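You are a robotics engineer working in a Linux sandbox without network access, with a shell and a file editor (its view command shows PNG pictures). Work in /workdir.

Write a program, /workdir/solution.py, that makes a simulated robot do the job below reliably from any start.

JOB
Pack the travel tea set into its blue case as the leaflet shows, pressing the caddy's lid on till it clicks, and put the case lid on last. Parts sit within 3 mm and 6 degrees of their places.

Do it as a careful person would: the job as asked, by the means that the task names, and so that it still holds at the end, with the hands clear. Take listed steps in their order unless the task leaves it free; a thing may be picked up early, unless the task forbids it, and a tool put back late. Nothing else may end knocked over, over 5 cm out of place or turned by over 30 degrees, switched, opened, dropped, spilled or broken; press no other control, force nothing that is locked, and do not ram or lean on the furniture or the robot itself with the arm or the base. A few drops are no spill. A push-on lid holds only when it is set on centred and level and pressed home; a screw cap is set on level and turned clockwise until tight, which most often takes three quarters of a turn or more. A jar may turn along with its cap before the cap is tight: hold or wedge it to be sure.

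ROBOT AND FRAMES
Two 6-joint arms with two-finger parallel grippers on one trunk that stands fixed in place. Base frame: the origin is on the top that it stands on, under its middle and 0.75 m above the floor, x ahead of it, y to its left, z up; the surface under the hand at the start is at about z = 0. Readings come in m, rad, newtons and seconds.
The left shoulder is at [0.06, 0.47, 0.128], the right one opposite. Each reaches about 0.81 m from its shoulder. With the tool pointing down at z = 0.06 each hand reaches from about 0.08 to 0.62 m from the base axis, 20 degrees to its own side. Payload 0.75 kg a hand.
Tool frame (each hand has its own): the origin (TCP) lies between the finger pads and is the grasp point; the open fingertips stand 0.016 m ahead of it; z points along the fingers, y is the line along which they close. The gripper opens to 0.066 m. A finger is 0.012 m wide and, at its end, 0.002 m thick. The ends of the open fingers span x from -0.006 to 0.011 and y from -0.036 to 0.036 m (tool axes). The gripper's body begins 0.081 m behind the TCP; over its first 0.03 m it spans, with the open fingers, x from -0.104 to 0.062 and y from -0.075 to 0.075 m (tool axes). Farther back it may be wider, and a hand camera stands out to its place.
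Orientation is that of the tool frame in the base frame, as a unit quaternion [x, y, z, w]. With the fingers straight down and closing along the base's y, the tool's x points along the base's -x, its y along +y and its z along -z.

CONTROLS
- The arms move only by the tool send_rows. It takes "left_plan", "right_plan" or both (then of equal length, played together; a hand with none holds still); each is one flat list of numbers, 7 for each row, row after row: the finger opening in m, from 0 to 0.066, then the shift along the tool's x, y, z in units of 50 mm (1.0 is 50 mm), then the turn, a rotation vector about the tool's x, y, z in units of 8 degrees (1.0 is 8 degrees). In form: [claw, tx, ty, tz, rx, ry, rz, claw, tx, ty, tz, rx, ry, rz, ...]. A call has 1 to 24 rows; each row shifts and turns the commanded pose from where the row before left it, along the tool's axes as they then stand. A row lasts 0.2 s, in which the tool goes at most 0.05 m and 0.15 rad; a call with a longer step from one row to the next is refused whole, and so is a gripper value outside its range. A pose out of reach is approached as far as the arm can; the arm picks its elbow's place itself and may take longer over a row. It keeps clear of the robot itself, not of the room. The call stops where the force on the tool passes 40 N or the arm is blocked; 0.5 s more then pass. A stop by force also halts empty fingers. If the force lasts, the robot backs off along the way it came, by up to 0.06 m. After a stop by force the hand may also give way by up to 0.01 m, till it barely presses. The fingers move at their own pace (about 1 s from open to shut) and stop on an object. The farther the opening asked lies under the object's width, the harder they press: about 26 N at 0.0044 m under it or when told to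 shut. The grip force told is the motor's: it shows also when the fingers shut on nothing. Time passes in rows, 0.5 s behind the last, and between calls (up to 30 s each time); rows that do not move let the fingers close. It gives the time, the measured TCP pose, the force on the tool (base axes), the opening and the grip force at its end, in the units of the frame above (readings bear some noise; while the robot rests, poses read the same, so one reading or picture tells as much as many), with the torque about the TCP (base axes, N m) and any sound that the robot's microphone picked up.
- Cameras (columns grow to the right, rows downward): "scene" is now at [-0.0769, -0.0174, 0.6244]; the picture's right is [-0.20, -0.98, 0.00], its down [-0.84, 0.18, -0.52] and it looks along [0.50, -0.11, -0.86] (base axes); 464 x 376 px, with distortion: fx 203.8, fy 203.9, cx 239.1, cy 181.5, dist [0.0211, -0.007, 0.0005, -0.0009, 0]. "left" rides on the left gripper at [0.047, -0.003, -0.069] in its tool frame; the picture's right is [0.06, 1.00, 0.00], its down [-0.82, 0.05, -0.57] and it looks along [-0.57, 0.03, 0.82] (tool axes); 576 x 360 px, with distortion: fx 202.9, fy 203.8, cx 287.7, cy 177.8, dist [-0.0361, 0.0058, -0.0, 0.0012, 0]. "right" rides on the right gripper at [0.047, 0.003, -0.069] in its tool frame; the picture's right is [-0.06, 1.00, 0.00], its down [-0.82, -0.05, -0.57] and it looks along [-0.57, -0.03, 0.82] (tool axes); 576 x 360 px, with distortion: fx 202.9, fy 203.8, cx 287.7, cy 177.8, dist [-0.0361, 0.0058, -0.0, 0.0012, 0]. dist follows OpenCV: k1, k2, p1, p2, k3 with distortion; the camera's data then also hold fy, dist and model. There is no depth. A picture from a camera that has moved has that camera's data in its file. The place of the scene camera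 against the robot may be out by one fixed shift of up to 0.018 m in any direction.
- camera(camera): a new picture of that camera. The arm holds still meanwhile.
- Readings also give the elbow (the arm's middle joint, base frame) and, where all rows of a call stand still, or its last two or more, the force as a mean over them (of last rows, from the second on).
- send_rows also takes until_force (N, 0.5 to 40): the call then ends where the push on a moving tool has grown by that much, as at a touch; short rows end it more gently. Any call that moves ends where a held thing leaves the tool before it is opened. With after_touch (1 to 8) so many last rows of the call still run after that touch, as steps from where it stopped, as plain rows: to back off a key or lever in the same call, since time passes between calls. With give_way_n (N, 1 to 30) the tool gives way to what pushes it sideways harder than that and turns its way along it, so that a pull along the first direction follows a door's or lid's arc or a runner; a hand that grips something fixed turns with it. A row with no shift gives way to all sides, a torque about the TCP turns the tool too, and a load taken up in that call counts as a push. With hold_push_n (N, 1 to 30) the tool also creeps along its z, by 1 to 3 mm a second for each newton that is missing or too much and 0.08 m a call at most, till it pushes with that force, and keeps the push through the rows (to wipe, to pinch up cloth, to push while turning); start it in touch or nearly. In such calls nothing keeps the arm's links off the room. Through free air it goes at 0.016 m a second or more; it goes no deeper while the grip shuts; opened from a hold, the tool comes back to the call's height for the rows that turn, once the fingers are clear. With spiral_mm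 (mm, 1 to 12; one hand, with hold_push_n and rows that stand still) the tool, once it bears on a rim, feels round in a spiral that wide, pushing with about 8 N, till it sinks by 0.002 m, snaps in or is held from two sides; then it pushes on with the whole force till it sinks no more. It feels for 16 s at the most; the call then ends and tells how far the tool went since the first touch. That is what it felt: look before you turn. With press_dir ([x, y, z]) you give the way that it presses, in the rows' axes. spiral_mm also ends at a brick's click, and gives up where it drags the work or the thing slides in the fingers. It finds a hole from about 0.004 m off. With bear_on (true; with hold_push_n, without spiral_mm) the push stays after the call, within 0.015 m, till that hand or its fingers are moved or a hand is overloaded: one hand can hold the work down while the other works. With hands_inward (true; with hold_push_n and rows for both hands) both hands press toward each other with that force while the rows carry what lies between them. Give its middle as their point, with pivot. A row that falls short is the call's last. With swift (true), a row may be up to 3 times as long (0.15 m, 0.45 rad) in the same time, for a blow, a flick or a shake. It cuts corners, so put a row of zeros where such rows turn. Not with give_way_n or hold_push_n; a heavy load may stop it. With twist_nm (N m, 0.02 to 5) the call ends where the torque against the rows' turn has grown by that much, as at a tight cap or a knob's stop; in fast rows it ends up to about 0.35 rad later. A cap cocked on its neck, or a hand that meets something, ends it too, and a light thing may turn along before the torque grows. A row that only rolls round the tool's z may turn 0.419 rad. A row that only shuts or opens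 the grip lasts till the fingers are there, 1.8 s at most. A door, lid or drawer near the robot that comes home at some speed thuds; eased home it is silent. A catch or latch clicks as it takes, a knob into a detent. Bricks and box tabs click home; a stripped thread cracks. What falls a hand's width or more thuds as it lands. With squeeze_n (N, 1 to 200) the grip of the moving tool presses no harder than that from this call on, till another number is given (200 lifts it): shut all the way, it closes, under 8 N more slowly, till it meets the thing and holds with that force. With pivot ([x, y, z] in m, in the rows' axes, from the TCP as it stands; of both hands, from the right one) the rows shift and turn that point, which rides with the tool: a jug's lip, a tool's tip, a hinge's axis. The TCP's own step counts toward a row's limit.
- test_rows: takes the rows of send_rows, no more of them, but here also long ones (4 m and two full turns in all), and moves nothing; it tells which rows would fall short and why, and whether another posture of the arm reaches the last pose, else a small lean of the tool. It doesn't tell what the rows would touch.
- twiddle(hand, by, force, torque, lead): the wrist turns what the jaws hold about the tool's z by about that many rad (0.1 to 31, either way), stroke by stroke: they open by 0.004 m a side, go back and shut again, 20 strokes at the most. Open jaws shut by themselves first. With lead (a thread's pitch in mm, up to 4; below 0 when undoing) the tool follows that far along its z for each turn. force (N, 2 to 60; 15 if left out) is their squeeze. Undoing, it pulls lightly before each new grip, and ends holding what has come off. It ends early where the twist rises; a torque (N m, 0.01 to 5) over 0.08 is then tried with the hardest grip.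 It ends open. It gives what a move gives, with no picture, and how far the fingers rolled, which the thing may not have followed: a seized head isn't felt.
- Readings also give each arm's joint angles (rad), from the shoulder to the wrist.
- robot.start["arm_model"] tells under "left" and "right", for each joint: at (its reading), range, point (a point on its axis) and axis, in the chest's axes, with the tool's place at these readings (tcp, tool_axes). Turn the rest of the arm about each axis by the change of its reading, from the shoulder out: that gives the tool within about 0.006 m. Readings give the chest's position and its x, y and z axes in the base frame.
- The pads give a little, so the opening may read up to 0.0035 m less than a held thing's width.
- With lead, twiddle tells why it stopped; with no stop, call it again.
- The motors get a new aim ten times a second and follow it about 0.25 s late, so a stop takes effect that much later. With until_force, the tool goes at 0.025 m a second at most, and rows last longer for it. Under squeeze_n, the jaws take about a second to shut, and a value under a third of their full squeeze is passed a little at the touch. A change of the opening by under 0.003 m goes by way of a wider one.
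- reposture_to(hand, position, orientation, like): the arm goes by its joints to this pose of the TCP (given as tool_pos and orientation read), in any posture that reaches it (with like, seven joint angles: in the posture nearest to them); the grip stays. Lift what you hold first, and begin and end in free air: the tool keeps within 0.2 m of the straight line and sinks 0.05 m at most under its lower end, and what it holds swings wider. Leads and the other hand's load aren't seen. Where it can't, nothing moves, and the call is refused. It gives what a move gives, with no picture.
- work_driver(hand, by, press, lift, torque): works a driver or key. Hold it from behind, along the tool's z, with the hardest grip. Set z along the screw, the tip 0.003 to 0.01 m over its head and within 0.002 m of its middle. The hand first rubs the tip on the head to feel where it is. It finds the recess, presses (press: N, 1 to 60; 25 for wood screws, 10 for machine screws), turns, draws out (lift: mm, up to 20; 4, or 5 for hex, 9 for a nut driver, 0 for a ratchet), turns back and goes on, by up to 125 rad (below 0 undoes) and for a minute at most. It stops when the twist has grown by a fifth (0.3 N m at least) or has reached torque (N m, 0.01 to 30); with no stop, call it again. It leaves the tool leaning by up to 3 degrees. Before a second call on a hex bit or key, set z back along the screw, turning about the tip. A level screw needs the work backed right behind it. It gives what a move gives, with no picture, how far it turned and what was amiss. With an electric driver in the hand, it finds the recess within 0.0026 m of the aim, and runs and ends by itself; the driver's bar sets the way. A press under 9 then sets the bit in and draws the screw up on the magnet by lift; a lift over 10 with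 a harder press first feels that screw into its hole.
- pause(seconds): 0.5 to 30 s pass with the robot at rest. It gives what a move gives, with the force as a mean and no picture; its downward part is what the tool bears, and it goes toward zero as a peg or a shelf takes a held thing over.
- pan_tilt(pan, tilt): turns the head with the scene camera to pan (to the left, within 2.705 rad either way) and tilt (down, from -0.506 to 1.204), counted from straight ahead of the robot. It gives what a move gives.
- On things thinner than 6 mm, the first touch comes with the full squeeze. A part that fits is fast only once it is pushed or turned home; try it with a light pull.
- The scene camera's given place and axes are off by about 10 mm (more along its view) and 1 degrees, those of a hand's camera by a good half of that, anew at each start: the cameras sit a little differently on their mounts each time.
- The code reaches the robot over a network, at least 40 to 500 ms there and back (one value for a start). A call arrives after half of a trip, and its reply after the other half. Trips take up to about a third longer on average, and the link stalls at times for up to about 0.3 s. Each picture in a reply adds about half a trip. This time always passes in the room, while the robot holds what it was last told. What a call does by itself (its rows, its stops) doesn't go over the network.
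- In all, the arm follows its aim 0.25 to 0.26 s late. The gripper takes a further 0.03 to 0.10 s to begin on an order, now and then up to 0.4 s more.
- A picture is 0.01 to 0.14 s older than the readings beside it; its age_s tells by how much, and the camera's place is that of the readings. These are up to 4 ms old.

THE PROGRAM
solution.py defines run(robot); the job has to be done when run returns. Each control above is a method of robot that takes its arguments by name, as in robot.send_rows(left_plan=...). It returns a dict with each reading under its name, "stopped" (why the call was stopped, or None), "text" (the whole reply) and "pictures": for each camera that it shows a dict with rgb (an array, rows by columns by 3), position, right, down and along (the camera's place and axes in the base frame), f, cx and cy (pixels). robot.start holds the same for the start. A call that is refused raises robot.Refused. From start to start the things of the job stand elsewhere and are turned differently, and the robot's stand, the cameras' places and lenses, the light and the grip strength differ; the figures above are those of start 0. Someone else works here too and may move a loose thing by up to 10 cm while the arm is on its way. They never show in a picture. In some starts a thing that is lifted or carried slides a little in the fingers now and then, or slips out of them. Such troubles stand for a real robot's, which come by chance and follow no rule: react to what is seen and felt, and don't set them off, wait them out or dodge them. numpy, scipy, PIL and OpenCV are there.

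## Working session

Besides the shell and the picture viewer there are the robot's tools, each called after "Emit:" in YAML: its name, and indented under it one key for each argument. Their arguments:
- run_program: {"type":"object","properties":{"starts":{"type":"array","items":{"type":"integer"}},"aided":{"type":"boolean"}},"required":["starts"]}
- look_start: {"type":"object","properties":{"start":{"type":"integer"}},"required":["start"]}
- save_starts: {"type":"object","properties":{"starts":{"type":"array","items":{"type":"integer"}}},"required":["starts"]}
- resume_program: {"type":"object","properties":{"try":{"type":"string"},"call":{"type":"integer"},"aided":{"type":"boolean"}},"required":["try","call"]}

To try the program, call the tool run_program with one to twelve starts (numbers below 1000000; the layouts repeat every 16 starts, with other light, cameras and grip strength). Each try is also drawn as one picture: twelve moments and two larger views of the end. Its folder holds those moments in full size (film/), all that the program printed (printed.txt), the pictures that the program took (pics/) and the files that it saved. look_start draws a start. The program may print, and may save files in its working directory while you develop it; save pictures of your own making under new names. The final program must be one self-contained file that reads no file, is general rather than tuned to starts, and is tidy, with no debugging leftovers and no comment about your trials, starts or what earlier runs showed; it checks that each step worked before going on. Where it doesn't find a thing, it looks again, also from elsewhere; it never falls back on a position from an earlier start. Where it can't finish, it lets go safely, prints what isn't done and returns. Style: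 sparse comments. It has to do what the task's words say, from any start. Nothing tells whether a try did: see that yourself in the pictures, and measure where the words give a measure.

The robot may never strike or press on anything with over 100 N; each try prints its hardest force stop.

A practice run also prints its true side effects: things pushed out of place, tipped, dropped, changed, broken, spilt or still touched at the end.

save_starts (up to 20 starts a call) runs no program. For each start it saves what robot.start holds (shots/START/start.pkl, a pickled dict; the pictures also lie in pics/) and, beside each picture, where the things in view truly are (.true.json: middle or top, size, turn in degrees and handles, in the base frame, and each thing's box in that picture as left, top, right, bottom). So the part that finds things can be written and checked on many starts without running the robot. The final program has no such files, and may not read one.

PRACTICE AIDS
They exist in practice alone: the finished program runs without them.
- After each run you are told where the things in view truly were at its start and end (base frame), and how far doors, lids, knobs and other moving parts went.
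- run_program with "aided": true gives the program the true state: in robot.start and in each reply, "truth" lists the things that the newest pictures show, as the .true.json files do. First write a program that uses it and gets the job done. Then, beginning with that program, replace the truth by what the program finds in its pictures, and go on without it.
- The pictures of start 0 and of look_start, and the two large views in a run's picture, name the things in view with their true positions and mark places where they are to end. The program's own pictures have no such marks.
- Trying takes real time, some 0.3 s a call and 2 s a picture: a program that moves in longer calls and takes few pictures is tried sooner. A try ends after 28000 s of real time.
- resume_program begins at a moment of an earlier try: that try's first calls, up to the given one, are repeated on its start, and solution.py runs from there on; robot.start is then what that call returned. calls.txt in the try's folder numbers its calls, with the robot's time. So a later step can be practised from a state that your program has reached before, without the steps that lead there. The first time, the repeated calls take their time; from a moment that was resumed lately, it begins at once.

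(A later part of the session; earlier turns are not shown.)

```bash
cd /workdir && cat src/60_plan.py src/65_table.py
```

```text
# ---------------------------------------------------------------- planning

Handling = namedtuple("Handling", "contact tips width entry play")
# height at which the pads touch, height of the fingertips, width there, how deep the part goes into its place, and its play there
HANDLING = {shape: Handling(*np.array(measures) * MM) for shape, measures in {
    TEAPOT: (37, 28, 57, 19, 1.5), STRAINER: (43, 38, 51, 36, 2), TEAPOT_LID: (23, 14.5, 15.6, 7, 1.8), CUP: (38, 26, 45, 19, 1.4),
    CADDY: (45, 34, 45, 19, 1.4), CADDY_LID: (8, 2.5, 46, 10, 1.4), CASE_LID: (112.6, 94, 12, 10, 1.5)}.items()}
Plan = namedtuple("Plan", "cost arm grip goal direct")
YAWS = np.arange(0, 360, 15) * DEG
HOVER, APPROACH = 12 * MM, 75 * MM
BODY = np.array([(x, y, -h) for x in (-20, 20) for y in np.linspace(-75, 75, 9) for h in (78, 102)]
                + [(x, y, -h) for x in (40, 62) for y in (-22, 0, 22) for h in (72, 105)]
                + [(x, y, -h) for x in (-45, -70, -95, -118) for y in (-25, 0, 25) for h in (95, 145)]
                + [(x, y, -h) for x, y, _ in 35 * RING[::5] for h in (130, 170, 210, 240)]) * MM
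ROBOT = [Thing(Post(*post), Pose()) for post in (
    ((0, 0, 0), (0, 0, 0.05), 0.04), ((0, 0, 0), (-0.04, 0, 0.6), 0.022),
    ((0.06, 0.47, -0.05), (0.06, 0.47, 0.08), 0.085), ((0.06, -0.47, -0.05), (0.06, -0.47, 0.08), 0.085))]

HAND_RODS = [Thing(Post(*post), Pose()) for post in (
    ((0, 0, -0.03), (0, 0, -0.25), 0.036), ((0, -0.06, -0.09), (0, 0.06, -0.09), 0.024), ((0.04, 0, -0.105), (-0.095, 0, -0.12), 0.032))]


def hand_points(opening):
    sections = [[np.interp(h, FINGER[:, 0], FINGER[:, k]) for k in range(3)] for h in np.array([-17, -11, -4, 4, 14, 25, 38, 52, 66]) * MM]
    fingers = [(PAD + x * w, side * (opening / 2 + y), -h) for h, w, t in sections for side in (-1, 1) for x in (-1, 0, 1) for y in (0, t)]
    return np.vstack([fingers, BODY])


def gaps(points, obstacles, within=0.03):
    """Distances from the points to the table and to each obstacle that comes near."""
    out = [points[:, 2].min()]
    for thing in pieces(obstacles):
        near = points[norm(points - thing.middle, axis=1) < thing.shape.bound + within]
        if len(near):
            out.append(thing.distance(near).min())
    return np.array(out)


def wide_opening(shape):
    return min(FULL_OPEN, HANDLING[shape].width + (16 * MM if HANDLING[shape].width > 0.03 else 24 * MM))


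def slack_opening(shape):
    return min(FULL_OPEN, HANDLING[shape].width + 8 * MM)


def clearance(shape):
    """How high over its place a part is brought in; the case lid has to clear what is packed."""
    return 85 * MM if shape is CASE_LID else HOVER


def grip_pose(shape, yaw, pitch):
    """The tool's pose in the part's frame. A grip from the side or from below takes the part by its middle."""
    contact, tips = HANDLING[shape][:2]
    if abs(pitch) > 65 * DEG:
        contact, overlap = 0.55 * shape.height, 9 * MM
    else:
        overlap = np.clip((contact - tips - 5.5 * MM * abs(np.sin(pitch))) / np.cos(pitch), 4 * MM, 17 * MM)
    return tool_pose(contact * UP, yaw, pitch) @ Pose((-PAD, 0, overlap - TIP))


def way_in(part, tool):
    return -tool.axis if lying(part) else part.pose.axis


def overlap(part, tool):
    """How far the fingertips reach past the part's top."""
    way = way_in(part, tool)
    return (part.hull @ way).max() - tool((PAD, 0, TIP)) @ way


def slides(part, tool, angles):
    """Poses that a part may have slid or swung to in the fingers."""
    pad = tool((PAD, 0, TIP / 2))
    swings = [Pose(pad, rot(a * DEG * tool.R[:, 1])) @ Pose(-pad) for a in angles]
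    return [part.at((swing @ part.pose).raised(-drop * MM)) for swing in swings for drop in (-4, 0, 5, 10)]


def pitches(part):
    if lying(part):
        angles = np.array([20, 30, 40, 50, 60, 75, 90, 105, 120, 135]) * DEG
        return np.r_[-angles, angles]
    return np.array([-16, -8, 0, 8, 16] if part.shape is CADDY_LID else [-27, -18, -9, 0, 9, 18, 27]) * DEG


def grip_costs(arm, part, tilts, opening, rise, obstacles, landmarks=None):
    """How awkward it is to have the hand on the part there, for each pitch and yaw of the grip."""
    costs = np.full((len(tilts), len(YAWS)), np.inf)
    points, mount = hand_points(opening), arm.true_mount()
    obstacles = [o for o in pieces(obstacles) if o.distance(part.middle) < 0.25]
    for (i, pitch), (j, yaw) in product(enumerate(tilts), enumerate(YAWS)):
        if part.shape is CASE_LID and abs(np.cos(yaw)) > 0.01 or part.shape is TEAPOT and abs(np.cos(yaw)) < 0.6:
            continue
        tool = part.pose @ grip_pose(part.shape, yaw, pitch)
        way = way_in(part, tool)
        top = tool.shifted(rise * way)
        if abs(tool.R[2, 1]) > 0.5 or tool.axis[2] > -0.45 or not (arm.reaches(tool, 6 * MM) and arm.reaches(top, 3 * MM)):
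            continue
        clear = gaps(np.vstack([tool(points) + step * way for step in (0, 0.012, 0.03, APPROACH)]), obstacles)
        if clear.min() < 0.5 * MM:
            continue
        q = arm.joints_for(tool)
        costs[i, j] = (6 * ramp(clear, 12 * MM, 0) ** 2).sum() + (lean(-tool.axis) ** 2).sum() * 3
        costs[i, j] += 8 * tool.R[2, 1] ** 2 if lying(part) else (pitch / (20 * DEG)) ** 2
        costs[i, j] += ramp(arm.stretch(top), 0.56, REACH) ** 2 + 2 * ramp(abs(q[5]), 2.2, 3.0) ** 2
        costs[i, j] += sum(1.5 * np.exp(-norm(tool.minus(old) / np.repeat([0.03, 0.5], 3)) ** 2) for old in arm.tried)
        if landmarks is not None:
            x, y, z = (top @ mount).inv()(landmarks).T
            costs[i, j] += 2 * ramp(np.mean((y > -0.85 * z) & (y < -0.15 * z) & (np.abs(x) < 1.3 * z)), 0.35, 0.05)
    return costs


def best_carry(pick, place, turns):
    """The cheapest grip for a carry: cost, pitch index, yaw index, and the turn in yaw steps added at the goal."""
    total = np.array([pick + np.roll(place, -turn, axis=1) for turn in turns])
    k, i, j = np.unravel_index(total.argmin(), total.shape)
    return total[k, i, j], i, j, turns[k]


def route(arm, target, obstacles):
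    """Way points up, across and down to the target, as low as is clear; if need be, bowed away from the robot."""
    start, points, best = arm.pose, hand_points(max(arm.opening, arm.width)), (3 * MM, None)
    if arm.load:
        points = np.vstack([points, arm.load.hull])
    for bow, height in product((0, 0.06), np.arange(0.06 if arm.load else 0.1, 0.36, 0.012)):
        a, b = (pose.raised(max(height - pose.p[2], 0)) for pose in (start, target))
        across = arm.line(a, b, 0.02)
        ways = [a, across[len(across) // 2].shifted([bow, 0, 0]), b] if bow else [a, b]
        path = [a] + [pose for here, there in zip(ways, ways[1:]) for pose in arm.line(here, there, 0.02)]
        clear = np.inf
        for pose in path:
            clear = min(clear, gaps(arm.eased(pose)(points), obstacles).min())
            if clear < best[0]:
                break
        if clear > 0.016:
            return [*ways, target]
        if clear > best[0] + 2 * MM:
            best = clear, [*ways, target]
    if best[1] is None:
        raise Trouble(f"the {arm.name} arm finds no clear way")
    return best[1]


def vantage(arm, point, distance, yaw, pitch, roll, high=0.4):
    """The tool pose that shows the point that high above the middle of the hand's picture."""
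    camera = tool_pose(np.zeros(3), yaw, pitch, roll) @ arm.true_mount()
    return tool_pose(point - camera(distance * unit(np.array([0, -high, 1]))), yaw, pitch, roll)


# ---------------------------------------------------------------- the table

ORDER = [TEAPOT, STRAINER, TEAPOT_LID, CUP, CUP, CUP, CUP, CADDY, CADDY_LID, CASE_LID]
POCKET_OF = {TEAPOT: [(0, -np.pi / 2)], CADDY: [(1, np.pi)], CUP: [(2, 0), (3, 0), (4, 0), (5, 0)]}
STACKED_ON = {STRAINER: (TEAPOT, 20 * MM), TEAPOT_LID: (STRAINER, 40 * MM), CADDY_LID: (CADDY, 52 * MM)}
RELAY_COST = 5.0
ANY_TURN = range(len(YAWS))


class Table:
    """What is known of the things, and how best to carry them. Slots and packed parts are in the case's frame."""

    def __init__(self, arms):
        self.arms = arms
        self.case, self.board = None, None
        self.fixed, self.loose, self.packed = list(ROBOT), [], []

    def set_case(self, pose):
        self.case = Thing(Group([Thing(CASE, Pose()), *self.packed]), upright(*pose.p[:2], CASE_TOP, pose.yaw))

    def to_do(self):
        return without(ORDER, self.packed)

    def missing(self):
        return without(ORDER, self.packed + self.loose)

    def obstacles(self, but=None):
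        return [thing for thing in [self.case, self.board, *self.fixed, *self.loose] if thing and thing is not but]

    def screens(self, but=None):
        """What may hide a thing from a camera."""
        return [thing for thing in self.obstacles(but) if thing is not self.board and thing not in ROBOT]

    def slots(self, shape):
        if shape is CASE_LID:
            return [upright(0, 0, Case.LEDGE)]
        if shape in STACKED_ON:
            below, height = STACKED_ON[shape]
            return [part.pose.raised(height) for part in self.packed if part.shape is below]
        slots = [upright(*Case.POCKETS[k, :2], Case.FLOOR, yaw) for k, yaw in POCKET_OF[shape]]
        return [slot for slot in slots if all(norm(part.pose.p - slot.p) > 0.02 for part in self.packed)]

    def places(self, centre=(0.25, 0.0), radius=0.56):
        """Where a part may rest: on the table, on the case or in its pockets."""
        places = grid(radius, 6 * MM) + [centre[0], centre[1], 0]
        places = places[(places[:, 0] > -0.03) & (places[:, 0] < 0.56)]
        for thing in self.fixed:
            places = places[(thing.distance(places + 0.02 * UP) > 0.012) & (thing.distance(places + 0.06 * UP) > 0.0)]
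        over = (np.abs(self.case.pose.inv()(places)[:, :2]) < Case.INSERT).all(1)
        return np.vstack([places[~over], places[over] + (CASE_TOP - 5 * MM) * UP, places[over] + (CASE_TOP + Case.FLOOR) * UP])

    def levelled(self, thing):
        """Takes a part that stands wholly on or off the board as upright. A lying one gets a level y axis."""
        on_board = self.board.distance(thing.pose(RING * 0.018) * [1, 1, 0] + (BOARD_TOP - 2 * MM) * UP) < 0
        flat = on_board.all() or not on_board.any()
        if thing.shape is not CASE_LID and thing.pose.tilt < (8 if flat else 4) * DEG:
            return thing.at(stood_up(thing))
        if lying(thing) and thing.shape is not TEAPOT:
            thing = spun(thing, np.arctan2(thing.pose.R[2, 1], thing.pose.R[2, 0]))
            thing.doubt = np.pi if thing.shape is CADDY else 0.0
        return thing

    def discover(self, shapes, views, places):
        found = search(shapes, views, self.screens(), places[::5] if shapes == [CASE_LID] else places)
        self.loose += [self.levelled(oriented(thing, views, self.screens() + [t for t in found if t is not thing])) for thing in found]
        DBG.say('  discover', *[f'{t.shape.name}:{t.score:.2f}' for t in found], *[t.pose.p * 1000 for t in found if len(found) == 1]) #dbg
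        return bool(found)

    def pick_costs(self, arm, part, tilts, but):
        sunk = max(-gaps(part.hull, [self.board]).min(), 0)
        return grip_costs(arm, part.at(part.pose.raised(sunk)), tilts, wide_opening(part.shape), 0.03, self.obstacles(but))

    def place_costs(self, arm, part, goal, tilts):
        rise = HANDLING[part.shape].entry + clearance(part.shape)
        landmarks = None if part.shape is CASE_LID else self.case.pose(CASE.lines[::9, :3])
        return grip_costs(arm, part.at(goal), tilts, slack_opening(part.shape), rise, self.obstacles(part), landmarks)

    def free_spots(self, part, count):
        """Clear places on the board, near the middle between the arms."""
        spots = self.board.pose(grid(0.35, 0.015))
        spots = spots[(np.abs(self.board.pose.inv()(spots)[:, :2]) < BOARD.half - 0.035).all(1)]
        room = np.min([o.distance(spots + h * UP) for o in self.screens(part) for h in (0.008, 0.025, 0.05)], 0)
        merit = np.minimum(room, 0.07) - 0.3 * np.maximum(np.max([norm(spots - a.shoulder, axis=1) for a in self.arms], 0) - 0.54, 0)
        merit[room < part.shape.radius + 8 * MM] = -np.inf
        chosen = []
        while len(chosen) < count and np.isfinite(merit.max()):
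            chosen.append(upright(*spots[merit.argmax()]))
            merit[norm(spots - chosen[-1].p, axis=1) < 0.05] = -np.inf
        return chosen

    def plan(self, part):
        """The best carry to the part's slot, or to a free spot from which a later grip gets there."""
        shape, slot = part.shape, self.slots(part.shape)[0]
        turns = {TEAPOT: [0], CADDY: [0], CASE_LID: [0, len(YAWS) // 2]}.get(shape, ANY_TURN)
        tilts, level = pitches(part), pitches(part.at(slot))
        pick = {arm: self.pick_costs(arm, part, tilts, part) for arm in self.arms}
        place = {arm: self.place_costs(arm, part, self.case.pose @ slot, level) for arm in self.arms}

        def option(arm, carry, where, extra, direct=False):
            cost, i, j, turn = carry
            return Plan(cost + extra, arm, grip_pose(shape, YAWS[j], tilts[i]), where @ upright(0, 0, 0, YAWS[turn]), direct)

        def cheapest():
            return min([plan.cost for plan in plans], default=np.inf)

        plans = [option(arm, best_carry(pick[arm], place[arm], turns), slot, 0, True) for arm in self.arms if not lying(part)]
        spots = self.free_spots(part, 3) if shape is not CASE_LID and cheapest() > RELAY_COST + 3 else []
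        stand = [{arm: self.place_costs(arm, part, spot, tilts) for arm in self.arms} for spot in spots]
        for spot, drop in zip(spots, stand):
            again = {arm: self.pick_costs(arm, part.at(spot), level, part) for arm in self.arms}
            for turn in ANY_TURN:
                onward = min(best_carry(np.roll(again[a], -turn, axis=1), place[a], turns)[0] for a in self.arms)
                plans += [option(arm, best_carry(pick[arm], drop[arm], [turn]), spot, onward + RELAY_COST) for arm in self.arms]
        if lying(part) and cheapest() == np.inf:
            for (spot, drop), heading in product(zip(spots[:2], stand), YAWS[::4]):
                rest = resting(shape, spot.p, rot_z(heading) @ rot_y(np.pi / 2))
                onward = min(best_carry(self.pick_costs(a, part.at(rest), tilts, part), drop[a], ANY_TURN)[0] for a in self.arms)
                plans += [option(arm, best_carry(pick[arm], self.place_costs(arm, part, rest, tilts), ANY_TURN), rest, onward)
                          for arm in self.arms]
        if cheapest() == np.inf:
            self.loose.remove(part)
            raise Trouble(f"neither hand can get the {shape.name} to its place")
        return min(plans, key=lambda plan: plan.cost)

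    def rests_for_load(self, arm):
        """Where the hand can stand its load up on the board, the handiest first."""
        rests, points = [], hand_points(slack_opening(arm.load.shape))
        for spot, yaw in product(self.free_spots(arm.load, 5), YAWS):
            rest = spot @ upright(0, 0, 0, yaw)
            tool = rest @ arm.load.pose.inv()
            if arm.reaches(tool, 3 * MM) and arm.reaches(tool.raised(0.03)):
                clear = gaps(tool(points), self.obstacles())
                if clear.min() > 0:
                    rests.append((ramp(clear, 15 * MM, 0).sum() + 0.2 * norm(arm.joints_for(tool) - arm.q), rest))
        return [rest for _, rest in sorted(rests, key=lambda entry: entry[0])]

    def choose(self, shape):
        """The part for the next slot; of the cups, the one that serves the later slots best too."""
        parts = [thing for thing in self.loose if thing.shape is shape]
        if len(parts) == 1:
            return parts[0]
        level = pitches(Thing(shape, Pose()))
        picks = [[self.pick_costs(arm, part, level, part) for arm in self.arms] for part in parts]
        places = [[self.place_costs(arm, parts[0], self.case.pose @ slot, level) for arm in self.arms] for slot in self.slots(shape)[:len(parts)]]
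        cost = np.array([[min(RELAY_COST + 6, *(best_carry(a, b, ANY_TURN)[0] for a, b in zip(pick, place))) for pick in picks] for place in places])
        cost -= 20 * np.array([part.hull[:, 2].min() > 1.5 * BOARD_TOP for part in parts])
        order = min(permutations(range(len(parts))), key=lambda o: cost[range(len(cost)), o] @ 0.9 ** np.arange(len(cost)))
        return parts[order[0]]
```

```bash
cd /workdir && cat src/70_task.py
```

```text
# ---------------------------------------------------------------- the job

# x, y, z, yaw and pitch of the tool for pictures that cover each arm's side of the table
SURVEY = {"right": [(0.32, -0.09, 0.24, 50, -5), (0.17, -0.08, 0.27, 10, -15), (0.28, -0.36, 0.3, 0, -15), (0.35, -0.23, 0.29, 80, -15)],
          "left": [(0.36, 0.33, 0.27, 0, -15), (0.17, 0.27, 0.27, -10, -15), (0.13, 0.08, 0.27, -80, -15), (0.31, 0.14, 0.25, -45, -10)]}
ROUND_THE_CASE = [(55, 5, 0), (130, 0, -15), (-20, 10, 15)]
STEADY = (2 * MM, 2 * MM, 2 * MM, 0.012, 0.012, 0.02)
NEARBY = (3 * MM, 3 * MM, 3 * MM, 0.07, 0.07, 0.07)
LEVEL = (3 * MM, 3 * MM, 3 * MM, 0.004, 0.004, 0.07)
CLOSE, WIDE = (5, 3, 2, 1.5, 1.5), (12, 8, 5, 3, 2, 1.5, 1.5)
CERTAIN = 10 * DEG
SEATED = 5.2 * MM
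TRIES = 14
# where each attempt at a slot aims, in shares of the play along the tool's x and y
NUDGES = np.array([(0, 0, 0), (0, 0, 0), (0.6, 0, 0), (-0.6, 0, 0), (0, 0.6, 0), (0, -0.6, 0)])


def refined(thing, views, others):
    """The thing, turned anew where these views show its spout or label well."""
    turned = thing if lying(thing) else oriented(thing, views, others)
    return turned if turned.doubt < CERTAIN else thing


def measure(guesses, view, others, spread=NEARBY):
    """The best fit to one picture from these guesses."""
    fits = [fit(guess, [view], others, spread, reaches, play=0.01) for guess in guesses for reaches in (CLOSE, WIDE)]
    return max(fits, key=lambda thing: thing.score)


class Packer:
    def __init__(self, robot):
        self.arms = [Arm(robot, "right"), Arm(robot, "left")]
        self.table = Table(self.arms)
        self.active, self.watcher = self.arms[0], None
        self.lid_rest = None
        self.case_lost = False

    def other(self, arm):
        return self.arms[1 - self.arms.index(arm)]

    def clicked(self):
        return any(arm.clicked for arm in self.arms)

    def nearest(self, point):
        return min(self.arms, key=lambda arm: norm(arm.shoulder - point))

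    # ---- moving and looking

    def in_the_way(self, arm):
        other = self.other(arm)
        return self.table.obstacles() + [part.at(other.pose @ part.pose) for part in [other.load, *HAND_RODS] if part]

    def go(self, arm, target):
        for _ in range(3):
            if arm.move(*route(arm, target, self.in_the_way(arm)), step=0.025 if arm.load else 0.035):
                return
            if arm.reply["stopped"]:
                break
        raise Trouble(f"the {arm.name} arm was held up on its way")

    def park(self, arm):
        target = tool_pose((0.22, -0.4 * arm.side, 0.28), 0.4 * arm.side)
        if norm(arm.pose.p - target.p) > 0.03 and not arm.load and arm is not self.watcher:
            self.go(arm, target)

    def travel(self, arm, target):
        self.park(self.other(arm))
        self.active = arm
        self.go(arm, target)

    def look_from(self, arm, poses, count=None):
        """Pictures from those of these poses that the arm can get to."""
        views = []
        self.park(self.other(arm))
        for pose in map(arm.eased, poses):
            if len(views) != count and arm.reaches(pose, -MM) and gaps(pose(hand_points(FULL_OPEN)), self.in_the_way(arm)).min() > 0.022:
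                try:
                    self.travel(arm, pose)
                except Trouble as trouble:
                    print(trouble)
                views.append(arm.look())
        return views

    def look_round(self, arm, point, distance, angles, count=None, high=0.4):
        return self.look_from(arm, [vantage(arm, point, distance, yaw * arm.side, pitch, roll * arm.side, high)
                                    for yaw, pitch, roll in np.array(angles) * DEG], count)

    def survey(self, arm, shift=0.0):
        return self.look_from(arm, [tool_pose((x - shift, y, z + shift), yaw * DEG + 12 * shift * arm.side, pitch * DEG)
                                    for x, y, z, yaw, pitch in SURVEY[arm.name]])

    # ---- finding things

    def explore(self):
        table, views = self.table, []
        for arm in self.arms:
            guess = table.case and table.case.pose
            for shift in (0.0, 0.04, 0.02):
                views += self.survey(arm, shift)
                guess = guess or first_sight_of_case(views)
                if guess:
                    break
            else:
                raise Trouble("the case is not to be seen")
            table.set_case(calibrate_on(views, guess))
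            table.loose = search([CASE_LID], views, [table.case], table.places()[::5])
            views += self.look_round(arm, table.case.pose.p, 0.21, ROUND_THE_CASE)
        table.set_case(calibrate_on(views, table.case.pose))
        x, y, _ = table.case.pose.p
        table.board = find_flat(Thing(BOARD, upright(x, y, BOARD_TOP)), views, table.screens())
        table.fixed.append(find_flat(Thing(LEAFLET, Pose((x + 0.2, y, 0.138), rot_y(-60 * DEG))), views, table.screens()))
        places = table.places()
        table.discover(ORDER[:-1], views, places[places[:, 2] == 0])
        DBG.world(self) #dbg

    def hunt_case(self):
        for arm in self.arms:
            views = self.look_round(arm, self.table.case.pose.p, 0.32, ROUND_THE_CASE, 2)
            case = find_flat(self.table.case, views, self.table.screens(self.table.case), 32)
            if case.score > 0.33:
                self.table.set_case(case.pose)
                self.case_lost = False
                return
        raise Trouble("the case is not to be found")

    def hunt(self, shape):
        """Looks for a lost part: first in the case and about the hand that lost it, then all over."""
        table, arm, near = self.table, self.active, self.active.pose.p * [1, 1, 0]
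        views = self.look_round(arm, near, 0.28, [(20, -10, 0), (100, -10, 0), (-50, -10, 0)])
        for attempt in range(3):
            for slot in table.slots(shape):
                part = Thing(shape, table.case.pose @ slot)
                for view in best_views(part, views, table.screens(), 1):
                    if colour_match(part, [view], table.screens())[0] > 0.5 and self.inspect(part, view, 0.4):
                        return
            if table.discover([shape], views, table.places(near, 0.16) if attempt == 0 else table.places()):
                return
            if attempt < 2:
                views += self.survey(self.other(arm), 0.04 * attempt) + self.survey(arm, 0.04 * attempt)
        if not any(thing.shape is shape for thing in table.loose):
            raise Trouble(f"the {shape.name} is not to be found")

    def look_at_part(self, part, views):
        """Measures a loose part anew and gives by how much its turn changed. If it has moved, it is looked for nearby."""
        table, others = self.table, self.table.screens(part)
        seen = judge(fit(part, views, others, (4 * MM, 4 * MM, 3 * MM, 0.1, 0.1, 0.1)), views[-1:], others)
        if seen.score < 0.42 and part.shape is not CASE_LID:
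            poses = standing_poses(part.shape, part.pose(2 * part.shape.middle) * [1, 1, 0])
            afresh = max(identify(part.shape, poses, views[-1:], others), identify_fallen(part.shape, part.middle, views[-1:], others),
                         key=lambda thing: thing.score)
            if afresh.score > seen.score + 0.05:
                seen = spun(afresh, part.pose.yaw - afresh.pose.yaw)
                seen.doubt = part.doubt
        DBG.seen(views[-1].arm, 'look', part, seen, views[-1], others) #dbg
        if seen.score < SURE + 0.03 or norm(seen.middle - part.middle) > 8 * MM:
            table.loose.remove(part)
            table.discover([part.shape], views[-1:], table.places(part.middle, 0.13))
            raise Trouble(f"the {part.shape.name} is not where it was")
        seen = table.levelled(refined(seen, views, others))
        turn = norm(seen.pose.minus(part.pose)[3:])
        part.pose, part.doubt = seen.pose, seen.doubt
        return turn

    def study(self, part):
        """Looks closely from several sides till the spout or the label has been seen."""
        arm, views = self.nearest(part.middle), []
        for turn in (180, 60, 300):
            if part.doubt < CERTAIN or lying(part):
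                return
            sides = [tool_pose(part.middle + rise * UP, part.pose.yaw + (turn + off) * DEG) for rise in (0.1, 0.15) for off in (0, 30, -30)]
            views += self.look_from(arm, sides, 1)
            if views:
                self.look_at_part(part, views)

    def sight_case(self, view, others):
        """The case's pose as this picture has it."""
        case, others = self.table.case, others + self.table.screens(self.table.case)
        seen = fit(case, [view], others, STEADY, CLOSE, play=0.01)
        if seen.score < 0.4:
            again = measure([case], view, others, (8 * MM, 8 * MM, 2 * MM, 0.012, 0.012, 0.06))
            seen = again if again.score > seen.score + 0.05 else seen
        DBG.seen(view.arm, 'case', case, seen, view, others) #dbg
        if seen.score < 0.22:
            self.case_lost = True
            raise Trouble("the case is not where it was")
        if norm(seen.pose(CASE.hull) - case.hull, axis=1).max() > 4 * MM:
            self.table.set_case(seen.pose)
        return seen.pose

    # ---- picking up

    def pick(self, arm, part, grip):
        shape, views = part.shape, []
        self.travel(arm, (part.pose @ grip).shifted(APPROACH * way_in(part, part.pose @ grip)))
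        for _ in range(2):
            views.append(arm.look())
            if self.look_at_part(part, views) > 15 * DEG:
                raise Trouble(f"the {shape.name} is turned otherwise than it seemed")
            target = part.pose @ grip
            way = way_in(part, target)
            if len(views) == 1:
                arm.move(target.shifted((overlap(part, target) + 0.014) * way), step=0.015)
        arm.opening = wide_opening(shape)
        arm.settle(target.shifted((overlap(part, target) + 6 * MM) * way), 1.5 * MM)
        if arm.descend(target, way, 4 * MM) > 5.5 * MM:
            raise Trouble(f"the fingers met something on the way to the {shape.name}")
        arm.settle(target, 1.5 * MM, 3)
        arm.set_opening(0)
        DBG.say('  grasp error', arm.pose.minus(target)[:3] * 1000, 'width', arm.width * 1000, arm.reply[arm.name + '_grip_force']) #dbg
        if not 0.7 * HANDLING[shape].width - 2 * MM < arm.width < HANDLING[shape].width + 4 * MM:
            raise Trouble(f"the fingers did not close on the {shape.name}")
        load = part.at(arm.pose.inv() @ part.pose)
        load.pose.p[1] -= load.pose(HANDLING[shape].contact * UP)[1]
        self.table.loose.remove(part)
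        if shape is CASE_LID and self.table.case.distance(part.hull).min() > 5 * MM:
            self.lid_rest = part.pose
        arm.take(load)
        arm.move(arm.pose.raised(0.02), step=6 * MM)
        self.check_load(arm.look())

    def check_load(self, view):
        """Measures how the part sits in the fingers."""
        load = view.arm.load
        held = load.at(view.tool @ load.pose)
        seen = measure([held], view, ())
        if seen.score < 0.45 or norm(seen.middle - held.middle) > 3 * MM:
            seen = measure([seen, *slides(held, view.tool, (-12, 0, 12))], view, ())
        if seen.score < 0.33:
            seen = measure([seen, *slides(held, view.tool, (-55, -40, -25, 25, 40, 55))], view, ())
        seen = refined(seen, [view], ())
        DBG.seen(view.arm, 'hand', held, seen, view, ()) #dbg
        if seen.score < 0.2:
            return held
        load.pose = view.tool.inv() @ seen.pose
        return seen

    # ---- setting down

    def let_go(self, arm):
        """Opens the fingers and lifts them clear. Gives the part as it was left."""
        part = arm.load.at(arm.pose @ arm.load.pose)
        arm.load = None
        arm.set_opening(slack_opening(part.shape))
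        arm.move(arm.pose.raised(max(overlap(part, arm.pose), 0.012) + 0.012), step=6 * MM)
        arm.opening = FULL_OPEN
        arm.move(arm.pose.raised(0.025))
        return part

    def put_down(self, arm, goal):
        self.travel(arm, goal.raised(0.02) @ arm.load.pose.inv())
        self.check_load(arm.look())
        target = goal @ arm.load.pose.inv()
        arm.settle(target.raised(8 * MM), 2 * MM)
        arm.descend(target.raised(-4 * MM), UP, 4 * MM, 4 * MM)
        self.table.loose.append(self.table.levelled(self.let_go(arm)))

    def put_back(self, arm):
        """Gets rid of the load: on a free spot if it can, else on what is right below the hand."""
        rests = self.table.rests_for_load(arm)[:8:3] if arm.load.shape is not CASE_LID else [self.lid_rest]
        for rest in filter(None, rests):
            try:
                return self.put_down(arm, rest)
            except Trouble as trouble:
                print(trouble)
                if not arm.load:
                    return
        arm.descend(arm.pose.raised(-arm.pose(arm.load.hull)[:, 2].min() - 4 * MM), UP)
        self.table.loose.append(self.table.levelled(self.let_go(arm)))

    def post_watcher(self, arm):
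        """The case lid hides the case from the hand that holds it, so the other hand looks in from low beside it."""
        angles = [(yaw, pitch, 0) for pitch in (48, 40) for yaw in (42, 36, 50, 30)]
        views = self.look_round(arm, self.table.case.pose.p, 0.32, angles, 1, 0.32)
        if not views:
            raise Trouble("the case can't be watched")
        self.table.set_case(self.sight_case(views[0], []))
        self.watcher = arm

    def aim(self, arm, goal):
        """The tool's pose that has its load at the goal."""
        view = arm.look()
        seen = self.check_load(view)
        if self.watcher:
            view = self.watcher.look()
            before, seen = seen, measure([seen], view, [self.table.case], STEADY)
            DBG.seen(view.arm, 'watch', before, seen, view, [self.table.case]) #dbg
        target = self.sight_case(view, [seen]) @ goal @ seen.pose.inv() @ arm.pose
        clear = gaps(target(hand_points(arm.width)), self.table.obstacles()).min()
        if clear < -2.5 * MM or not arm.reaches(target) or target.axis[2] > -0.7:
            raise Trouble(f"the {seen.shape.name} has shifted too far in the fingers")
        return target

    def insert(self, arm, goal):
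        shape = arm.load.shape
        entry, play = HANDLING[shape].entry, HANDLING[shape].play
        self.travel(arm, (self.table.case.pose @ goal).raised(entry + clearance(shape)) @ arm.load.pose.inv())
        if shape is CASE_LID:
            target = self.aim(arm, goal)
            arm.settle(target.raised(entry + clearance(shape) - 5 * MM), 2 * MM)
            if arm.descend(target.raised(entry + HOVER), UP, 4 * MM) > 5.5 * MM:
                raise Trouble("the case lid caught on something")
        if shape is CADDY_LID:
            arm.clicked = self.other(arm).clicked = False
        for attempt, nudge in enumerate(NUDGES):
            for _ in range(2):
                target = self.aim(arm, goal) @ Pose(nudge * play)
                target = DBG.spoil(target, shape, attempt) #dbg
                arm.settle(target.raised(entry + 8 * MM), play / 2)
                DBG.say('  hover error', arm.pose.minus(target.raised(entry + 8 * MM)) * [1000, 1000, 1000, 57, 57, 57]) #dbg
            seat = target.raised(-3 * MM)
            left = arm.descend(seat, UP, 4.5 * MM, 3.6 * MM) - 3 * MM
            DBG.say('  left', left * 1000) #dbg
            if shape is CASE_LID and left > SEATED and attempt > 0:
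                arm.feel_for_hole()
                left = (arm.pose.p - target.p)[2]
                DBG.say('  spiral', arm.pose.minus(target)[:3] * 1000, arm.force) #dbg
            if 3 * MM < left < entry - 9 * MM:
                left = arm.descend(seat, UP) - 3 * MM
            if shape is CADDY_LID and left < entry - 3.5 * MM:
                arm.press(24 * MM)
                return self.let_go(arm)
            if left < SEATED:
                return self.let_go(arm)
            arm.move(target.raised(entry + HOVER), step=5 * MM)
        raise Trouble(f"the {shape.name} does not go in")

    def press_home(self, arm, lid):
        """Presses on the middle of the caddy's lid with the shut fingertips."""
        touch = tool_pose(lid.pose(CADDY_LID.height * UP), np.arctan2(-arm.pose.R[1, 0], -arm.pose.R[0, 0])) @ Pose((-PAD, 0, -TIP))
        self.travel(arm, touch.raised(0.03))
        arm.set_opening(0)
        arm.settle(touch.raised(8 * MM), 1.5 * MM)
        arm.descend(touch, UP, 4 * MM)
        arm.press(36 * MM)
        arm.move(touch.raised(0.04), step=8 * MM)
        arm.set_opening(FULL_OPEN)

    def locate(self, part, view):
        """Measures a part at the case against it. Gives the part, the case's pose and how far the part is off the nearest slot."""
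        table, shape = self.table, part.shape
        slot = min(table.slots(shape), key=lambda s: norm((table.case.pose @ s).p - part.pose.p))
        seated = part.at(upright(*(table.case.pose @ slot).p, part.pose.yaw))
        seen = measure([part, seated], view, table.screens())
        level = measure([seated, seen.at(stood_up(seen))], view, table.screens(), LEVEL)
        DBG.say('  level', level.score, level.support / max(seen.support, 1)) #dbg
        seen = refined(level if level.support > 0.75 * seen.support else seen, [view], table.screens())
        DBG.seen(view.arm, 'set', part, seen, view, table.screens()) #dbg
        case = self.sight_case(view, [seen])
        table.set_case(case)
        return seen.at(case.inv() @ seen.pose), slot

    def inspect(self, part, view, sure=0.3):
        """Looks whether the part sits in one of its slots; if so it counts as packed."""
        table, shape = self.table, part.shape
        local, slot = self.locate(part, view)
        part.pose, part.doubt = table.case.pose @ local.pose, local.doubt
        offset = local.middle - slot(shape.middle)
        turn = abs(wrap(local.pose.yaw - slot.yaw)) if shape in (TEAPOT, CADDY) else 0
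        DBG.say('  seated', offset * 1000, local.pose.tilt / DEG, turn / DEG) #dbg
        if shape is CADDY_LID:
            if not self.clicked() and local.score > sure and norm(offset[:2]) < 3 * MM and offset[2] < 8 * MM and local.pose.tilt < 9 * DEG:
                self.press_home(view.arm, part)
            seated = self.clicked() and norm(offset[:2]) < 8 * MM
        else:
            seated = local.score > sure and norm(offset[:2]) < 3 * MM and abs(offset[2]) < 3 * MM and local.pose.tilt < 5.5 * DEG and turn < 4 * DEG
        if seated:
            table.packed.append(part.at(upright(*local.pose(2 * shape.middle)[:2], slot.p[2], local.pose.yaw)))
            table.set_case(table.case.pose)
        return seated

    def audit(self):
        """Looks the topmost packed parts over; one that is not seen in its place has to be done again."""
        table = self.table
        doubtful = [part for part in table.packed if part.shape in (TEAPOT_LID, CUP, CADDY_LID)]
        for angles in ROUND_THE_CASE:
            for view in self.look_round(self.active, table.case.pose.p, 0.24, [angles]) if doubtful else ():
                placed = pieces([table.case.at(self.sight_case(view, []))])
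                for part, there in zip(table.packed, placed[1:]):
                    if part in doubtful:
                        others = [thing for thing in placed if thing is not there]
                        seen = fit(there, [view], others, STEADY, (2, 1.5, 1.5), play=0.01)
                        DBG.say('  audit', part.shape.name, seen.score, colour_match(there, [view], others)[0], (seen.middle - there.middle) * 1000) #dbg
                        if seen.score > 0.2 and colour_match(there, [view], others)[0] > 0.5 and norm(seen.middle - there.middle) < 3.5 * MM:
                            doubtful.remove(part)
        if doubtful:
            table.packed.remove(doubtful[0])
            table.set_case(table.case.pose)
            raise Trouble(f"the {doubtful[0].shape.name} is no longer seen in its place")

    # ---- the steps

    def recover(self):
        """Puts back what is held and brings the open hands up."""
        self.watcher = None
        for arm in self.arms:
            arm.relax()
            if arm.load:
                self.put_back(arm)
            if arm.opening < arm.width - 2 * MM:
                arm.set_opening(arm.width + 0.01)
            if arm.opening < FULL_OPEN:
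                arm.move(arm.pose.raised(0.06), step=0.01)
                arm.set_opening(FULL_OPEN)

    def pack(self, shape):
        table = self.table
        if self.case_lost:
            self.hunt_case()
        if shape in table.missing():
            self.hunt(shape)
        if not any(thing.shape is shape for thing in table.loose):
            return
        if shape is CASE_LID:
            self.audit()
        part = table.choose(shape)
        self.study(part)
        plan = table.plan(part)
        DBG.plan(table, part, plan) #dbg
        arm = plan.arm
        arm.tried += [part.pose @ plan.grip] + ([table.case.pose @ plan.goal @ plan.grip] if plan.direct else [])
        if shape is CASE_LID:
            self.post_watcher(self.other(arm))
        self.pick(arm, part, plan.grip)
        if not plan.direct:
            return self.put_down(arm, plan.goal)
        part = self.insert(arm, plan.goal)
        if not self.inspect(part, (self.watcher or arm).look()):
            table.loose.append(table.levelled(part))
            raise Trouble(f"the {shape.name} does not sit right")
        for arm in self.arms:
            arm.tried = []

    def work(self):
        tries = {}
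        while self.table.to_do():
            shape, left = self.table.to_do()[0], len(self.table.to_do())
            tries[left] = tries.get(left, 0) + 1
            if tries[left] > TRIES:
                return
            try:
                self.recover()
                DBG.checkpoint(self) #dbg
                self.pack(shape)
            except Trouble as trouble:
                print(trouble)

    def finish(self):
        for _ in range(3):
            try:
                self.recover()
                for arm in (self.active, self.other(self.active)):
                    self.park(arm)
                return
            except Trouble as trouble:
                print(trouble)


def run(robot):
    packer = Packer(robot)
    try:
        packer.explore()
        packer.work()
    except Trouble as trouble:
        print(trouble)
    packer.finish()
    left = [shape.name for shape in packer.table.to_do()]
    print("Not packed: " + ", ".join(left) if left else "The tea set is packed.")
```

```bash
cd /workdir && for f in tools/off.py tools/resume.py tools/dbg0.py tools/show.py tools/verify.py tools/ed.py tools/tfall.py tools/build.py; do echo "### $f"; cat $f; done; ls runs | tail -30
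```

```text
### tools/off.py
# offline helpers
import sys,pickle,glob,os,time,subprocess
sys.path.insert(0,'/workdir/tools')
subprocess.run(['python3','/workdir/tools/build.py','lib'])
from lib import *
import builtins;print=builtins.print
import lib
DBG.on=False
class RB: pass
NAMES={'green tea cup':CUP,'green travel teapot':TEAPOT,'steel tea strainer':STRAINER,'green teapot lid':TEAPOT_LID,'red tea caddy':CADDY,'gold caddy lid':CADDY_LID,'blue case lid':CASE_LID,'tea set case':CASE}
def load(run):
    d=pickle.load(open(run+'/log.pkl','rb'));rb=RB();rb.start=d['start']
    A={h:Arm(rb,h) for h in('left','right')}
    return d,A
def mkview(A,e,cal=True):
    a=A[e['h']];a.width=e['width']
    if cal: a.calibration=e['cal'];a.beige=e.get('beige',a.beige)
    if e['pic']['rgb'] is None: e['pic']['rgb']=cv2.imdecode(e['pic']['png'],1)
    v=a.view_of(e['pic']);v.tag=e['tag'];return v
def draw(view,things,others=(),scale=3,crop=None,col=(255,0,255)):
    im=cv2.resize(view.rgb,None,fx=scale,fy=scale,interpolation=cv2.INTER_CUBIC)
    allp=[]
    for t in things:
        P,uv,n=outline(t,view,[o for o in list(things)+list(others) if o is not t]);allp.append(uv)
        for u in uv: cv2.circle(im,tuple(np.round(((u+.5)*scale-.5)*4).astype(int)),3,col,-1,cv2.LINE_AA,2)
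    if crop:
        uv=np.vstack(allp)
        if len(uv)==0: return np.zeros((crop,crop,3),np.uint8)
        c=(uv.min(0)+uv.max(0))/2*scale;s=int(np.ptp(uv,axis=0).max()*scale*1.3)+20
        im=cv2.resize(cv2.getRectSubPix(im,(s,s),tuple(map(float,c))),(crop,crop),interpolation=cv2.INTER_AREA)
    return im
def sheet(ims,cols,out='v/a.png',labels=None):
    ims=[np.ascontiguousarray(i) for i in ims]
    if labels:
        for i,l in zip(ims,labels): cv2.putText(i,l,(2,12),0,0.42,(255,255,0),1,cv2.LINE_AA)
    while len(ims)%cols: ims.append(ims[0]*0)
    cv2.imwrite('/workdir/'+out,np.vstack([np.hstack(ims[i:i+cols]) for i in range(0,len(ims),cols)])[...,::-1])
SURV=[r for r in sorted(glob.glob('/workdir/runs/00[89]_*')) if os.path.exists(r+'/log.pkl')]
def survey(r):
    d,A=load(r);cal,p,yaw=pickle.load(open('/workdir/tools/survcal.pkl','rb'))[os.path.abspath(r)]
    for h in A: A[h].calibration,A[h].beige=cal[h]
    V=[mkview(A,e,False) for e in d['log']];case=upright(*p,yaw)
    tr=[t for t in d['start']['truth'] if t['name']=='tea set case'][0]['centre'];W=case@upright(tr[0],tr[1],0.037).inv()
    return d,A,V,Thing(CASE,case),W
def truths(T,W,upright_only=False):
    out=[]
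    for t in T:
        s=NAMES.get(t['name'])
        if s is None or s is CASE or (upright_only and t['tilt']>1): continue
        yaw=t['yaw']*DEG+(np.pi/2 if s is CASE_LID else 0);p=np.array(t['centre'],float)
        if s is TEAPOT: p=p-0.0065*rot_z(yaw)[:,0]
        p[2]=t['foot_top_z'][0] if t['tilt']<2 else p[2]-s.height/2
        o=Thing(s,W@upright(*p,yaw));o.tilt=t['tilt'];out.append(o)
    return out
def state(run,n=None):
    run=glob.glob('/workdir/runs/*'+run)[-1]
    d,A=load(run);rb=RB();rb.start=d['start'];pk=Packer(rb);DBG.restore(pk,d['states'][n or max(d['states'])]);return d,pk
### tools/resume.py
# resume.py run call [extra.py]: dev build that goes on from a checkpoint
import sys,glob,subprocess
r=glob.glob('/workdir/runs/*'+sys.argv[1])[-1];n=int(sys.argv[2])
open('/tmp/res.py','w').write(f'''
def _run(robot):
    d = pickle.load(open({r+"/log.pkl"!r}, "rb")); DBG.start = d["start"]; DBG.offset = {n}
    class RB: start = d["start"]
    pk = Packer(RB)
    for a in pk.arms: a.robot = robot; a.take_in({{**d["start"], **robot.start}})
    DBG.restore(pk, d["states"][{n}])
    pk.work(); pk.finish(); print([s.name for s in pk.table.to_do()])
''')
subprocess.run(['python3','/workdir/tools/build.py','dev','/tmp/res.py']+sys.argv[3:])
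### tools/dbg0.py


import pickle, time, traceback
np.set_printoptions(suppress=True, linewidth=200, precision=1, floatmode='fixed')
class _Dbg:
    def __init__(s): s.log = []; s.tag = ''; s.truth = None; s.calls = []; s.on = True; s.fits = []; s.lines = []; s.t = 0; s.worlds = []; s.states = {}; s.offset = 0; s.start = None
    def view(s, v, pic):
        if not s.on: return
        v.n = len(s.log)
        s.log.append(dict(h=v.arm.name, tag=s.tag, pic={**pic, 'rgb': None, 'png': cv2.imencode('.png', np.asarray(pic['rgb']))[1]}, cal=v.arm.calibration.copy(), beige=v.arm.beige, width=v.arm.width, truth=s.truth, t=v.arm.reply['t']))
    def sent(s, arm, rows, opt):
        s.t = arm.reply['t']
        s.calls.append(dict(h=arm.name, n=len(rows), opt=opt, q=arm.q, p=arm.pose.p, F=arm.force, w=arm.width, t=arm.reply['t'], tag=s.tag, stopped=arm.reply['stopped'], text=arm.reply['text']))
        extra = arm.reply['text'].split('head pan')[-1].split('\n')[1:]
        extra = [e for e in extra if 'force on the tool changed' not in e]
        if extra: s.say('   TEXT', ' | '.join(extra)[:330])
        if arm.reply.get('truth'): s.truth = arm.reply['truth']
    def reply(s, r):
        if 'heard' in r.get('text', ''): s.say('   CAMTEXT', r['text'][-200:])
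        if r.get('truth'): s.truth = r['truth']
    def say(s, *a):
        if s.on: s.lines.append('%4.0f ' % s.t + ' '.join('%.2f' % x if isinstance(x, float) else str(x) for x in a))
    def pk(s, t): return [(o.shape.name, o.pose.p, o.pose.R) for o in pieces(t)]
    def seen(s, arm, what, before, after, view, others):
        if not s.on: return
        s.fits.append(dict(n=view.n, what=what, before=s.pk([before]), after=s.pk([after]), others=s.pk([o for o in others if o not in ROBOT]), score=after.score))
        d = after.pose.minus(before.pose); d[:3] = after.middle - before.middle
        x = view.tool.inv() @ after.pose
        s.say(f'  #{view.n} {what} {after.shape.name} s={after.score:.2f} n={after.support:.0f}', d[:3] * 1000, d[3:] / DEG, *([x(HANDLING[after.shape].contact * UP) * 1000] if what == 'hand' else []))
    def plan(s, pk, part, plan):
        t = part.pose @ plan.grip; g = (pk.case.pose if plan.direct else Pose()) @ plan.goal @ plan.grip
        yaw = lambda T: round(np.degrees(np.arctan2(-T.R[1, 0], -T.R[0, 0])))
        s.say(f'PLAN {part.shape.name} at', part.pose.p * 1000, f'tilt {part.pose.tilt / DEG:.0f} {plan.arm.name} cost {plan.cost:.1f} pitch {np.degrees(np.arcsin(plan.grip.R[2, 0])):.0f} yaw {yaw(t)}->{yaw(g)}', 'direct' if plan.direct else 'RELAY')
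    def world(s, pk): s.worlds.append(s.pk([o for o in pk.table.obstacles() if o not in ROBOT]))
    def spoil(s, target, shape, attempt): return target
    def checkpoint(s, pk):
        T = pk.table; f = lambda L: [(o.shape.name, o.pose.p, o.pose.R, o.doubt) for o in L]
        n = s.offset + len(s.calls) + len(s.log); s.say('checkpoint', n, T.to_do()[0].name)
        s.states[n] = dict(arms=[dict(calibration=a.calibration, beige=a.beige, slack=a.slack, mount=(a.mount.p, a.mount.R), q=a.q) for a in pk.arms], active=pk.arms.index(pk.active),
                           case=(T.case.pose.p, T.case.pose.R), board=f([T.board]), fixed=f(T.fixed[len(ROBOT):]), loose=f(T.loose), packed=f(T.packed))
    def restore(s, pk, st):
        SH = {x.name: x for x in ORDER + [BOARD, LEAFLET]}; T = pk.table; g = lambda L: [Thing(SH[n], Pose(p, R), 0.5, d) for n, p, R, d in L]
        for a, e in zip(pk.arms, st['arms']): a.calibration, a.beige, a.slack, a.q = e['calibration'], e['beige'], e['slack'], e['q']; a.opening = a.width = FULL_OPEN
        T.board = g(st['board'])[0]; T.fixed += g(st['fixed']); T.loose = g(st['loose']); T.packed = g(st['packed']); T.set_case(Pose(*st['case'])); pk.active = pk.arms[st['active']]
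    def save(s, robot):
        open('debug.txt', 'w').write('\n'.join(s.lines) + '\n')
        pickle.dump(dict(log=s.log, start=s.start or dict(robot.start), states=s.states, calls=s.calls, fits=s.fits, worlds=s.worlds), open('log.pkl', 'wb'))
DBG = _Dbg()
_print = print
def print(*a):
    DBG.say('PRINT', *a); _print(*a)
_run = run
def run(robot):
    t0 = time.time()
    try: _run(robot)
    except Exception: print(traceback.format_exc()[-700:])
    print('real %.0f s, cpu %.0f s, %d pictures, %d calls, t=%.0f' % (time.time() - t0, time.process_time(), len(DBG.log), len(DBG.calls), DBG.t))
    DBG.save(robot)
### tools/show.py
# show.py run n1 n2 ... [crop]: overlays of logged fits
import sys;sys.path.insert(0,'/workdir/tools')
from off import *
SH={s.name:s for s in [CUP,TEAPOT,STRAINER,TEAPOT_LID,CADDY,CADDY_LID,CASE,CASE_LID,BOARD,LEAFLET]}
def th(L): return [Thing(SH[n],Pose(p,R)) for n,p,R in L]
if __name__=='__main__':
    r=glob.glob('/workdir/runs/*'+sys.argv[1])[-1];d,A=load(r);ims=[];lab=[]
    full='full' in sys.argv
    for n in [int(a) for a in sys.argv[2:] if a.isdigit()]:
        v=mkview(A,d['log'][n]);F=[f for f in d['fits'] if f['n']==n]
        v.rgb=np.clip(v.rgb*(115/np.percentile(v.rgb[:200],70)),0,255).astype(np.uint8)
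        T=[t for f in F for t in th(f['after'])]
        im=draw(v,T,scale=2)
        ims.append(cv2.resize(im,(576,360),interpolation=cv2.INTER_AREA) if full else im[:520,296:856]);lab.append('#%d '%n+' '.join('%s %.2f'%(f['what'],f['score']) for f in F))
    sheet(ims,min(3,len(ims)),labels=lab)
### tools/verify.py
# verify.py prefix: true places of the packed parts before the case lid is fetched (aided runs)
import sys,glob,pickle,numpy as np
SL={'green travel teapot':[(31.2,66.3-6.5,45)],'steel tea strainer':[(31.2,66.3,61)],'green teapot lid':[(31.2,66.3,91)],'red tea caddy':[(35.1,-70.1,48)],'gold caddy lid':[(35.1,-70.1,77)],'green tea cup':[(36.1,-4.9,37),(-37.1,66.3,37),(-37.1,-2.9,37),(-37.1,-70.1,37)]}
for r in sorted(glob.glob('/workdir/runs/'+sys.argv[1]+'*')):
    d=pickle.load(open(r+'/log.pkl','rb'));ns=[f['n'] for f in d['fits'] if f['what']=='look' and f['after'][0][0]=='case lid']
    if not ns: continue
    last={};case=None
    for e in d['log'][:ns[0]][-8:]:
        for t in e['truth'] or []:
            if t['name']=='tea set case': case=t
    for e in d['log'][:ns[0]][-4:]:
        for t in e['truth'] or []:
            if t['name'] in SL:
                p=(np.array(t['centre'])-[*case['centre'][:2],0])*1000
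                k=min(range(len(SL[t['name']])),key=lambda k:np.linalg.norm(p-SL[t['name']][k]))
                last[t['name'],k]=(p-SL[t['name']][k],t['tilt'],t['yaw'])
    print(r[-12:],'case',case['yaw'],' '.join('%s(%.0f,%.0f,%.0f%s%s)'%(n.split()[-1][:4],*v[0],' t%d'%v[1] if v[1] else '',' y%d'%v[2] if n[-3:] in('pot','ddy') else '') for (n,k),v in sorted(last.items())))
### tools/ed.py
def edit(p,*pairs):
    s=open(p).read()
    for a,b in pairs:
        assert s.count(a)==1,(p,s.count(a),a)
        s=s.replace(a,b)
    open(p,'w').write(s)
def between(p,a,b,new):
    s=open(p).read();i=s.index(a);j=s.index(b,i) if b else len(s)
    open(p,'w').write(s[:i]+new+s[j:])
### tools/tfall.py
import sys;sys.path.insert(0,'/workdir/tools')
from off import *
def test(run,n,shape,ids,near=None):
    d,pk=state(run,n);T=pk.table;A={a.name:a for a in pk.arms}
    V=[mkview(A,d['log'][i]) for i in ids]
    tr=d['log'][ids[-1]]['truth'];c=[t for t in tr if t['name']=='tea set case']
    T.loose=[o for o in T.loose if not(o.shape is shape and (o.pose.tilt>.3 or norm(o.middle[:2]-near)<.06))]
    if c:
        # case as seen now
        T.set_case(find_flat(T.case,V,[],32).pose) if norm(T.case.pose.p[:2]-c[0]['centre'][:2])>.02 else 0
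    t0=time.time();F=search([shape],V,T.screens(),T.places(near,.16) if len(ids)<5 else T.places())
    print(run,ids,'%.1fs'%(time.time()-t0),[((f.middle*1000).round(),round(f.pose.tilt/DEG),round(f.score,2)) for f in F],'truth',[(t['centre'],t['tilt']) for t in tr if NAMES.get(t['name']) is shape and t['tilt']>5],sorted([round(c.score,2) for c in DBG.cands])[::-1][:4])
for ids in ([59],[60],[61],[62,63,64],list(range(62,78))): test('015_start4',265,CUP,ids,(.316,-.056))
for ids in ([101],[102,103,104],[111],[112],[113],[114,115,116],[117],[118],[119],[121,122,123],[124],[125]): test('015_start4',434 if ids[0]>110 else 397,CUP,ids,(.219,.121))
for ids in ([61,62,63],[64]): test('015_start5',266,CADDY,ids,(.37,-.22))
### tools/build.py
import sys,glob
# build.py final | dev [extra.py] | lib
mode=sys.argv[1]
s=''.join(open(f).read() for f in sorted(glob.glob('/workdir/src/*.py')))
if mode=='final':
    s=''.join(l for l in s.splitlines(True) if '#dbg' not in l)
else:
    s+=open('/workdir/tools/dbg0.py').read()
    for f in sys.argv[2:]: s+='\n\n'+open(f).read()
open('/workdir/tools/lib.py' if mode=='lib' else '/workdir/solution.py','w').write(s)
010_start0
011_start0
012_start1
012_start2
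012_start3
012_start4
012_start5
012_start8
013_start2
014_start2
015_start0
015_start1
015_start10
015_start11
015_start12
015_start3
015_start4
015_start5
015_start6
015_start7
015_start8
015_start9
016_start13
016_start14
016_start15
016_start18
016_start20
016_start21
016_start26
016_start32
```

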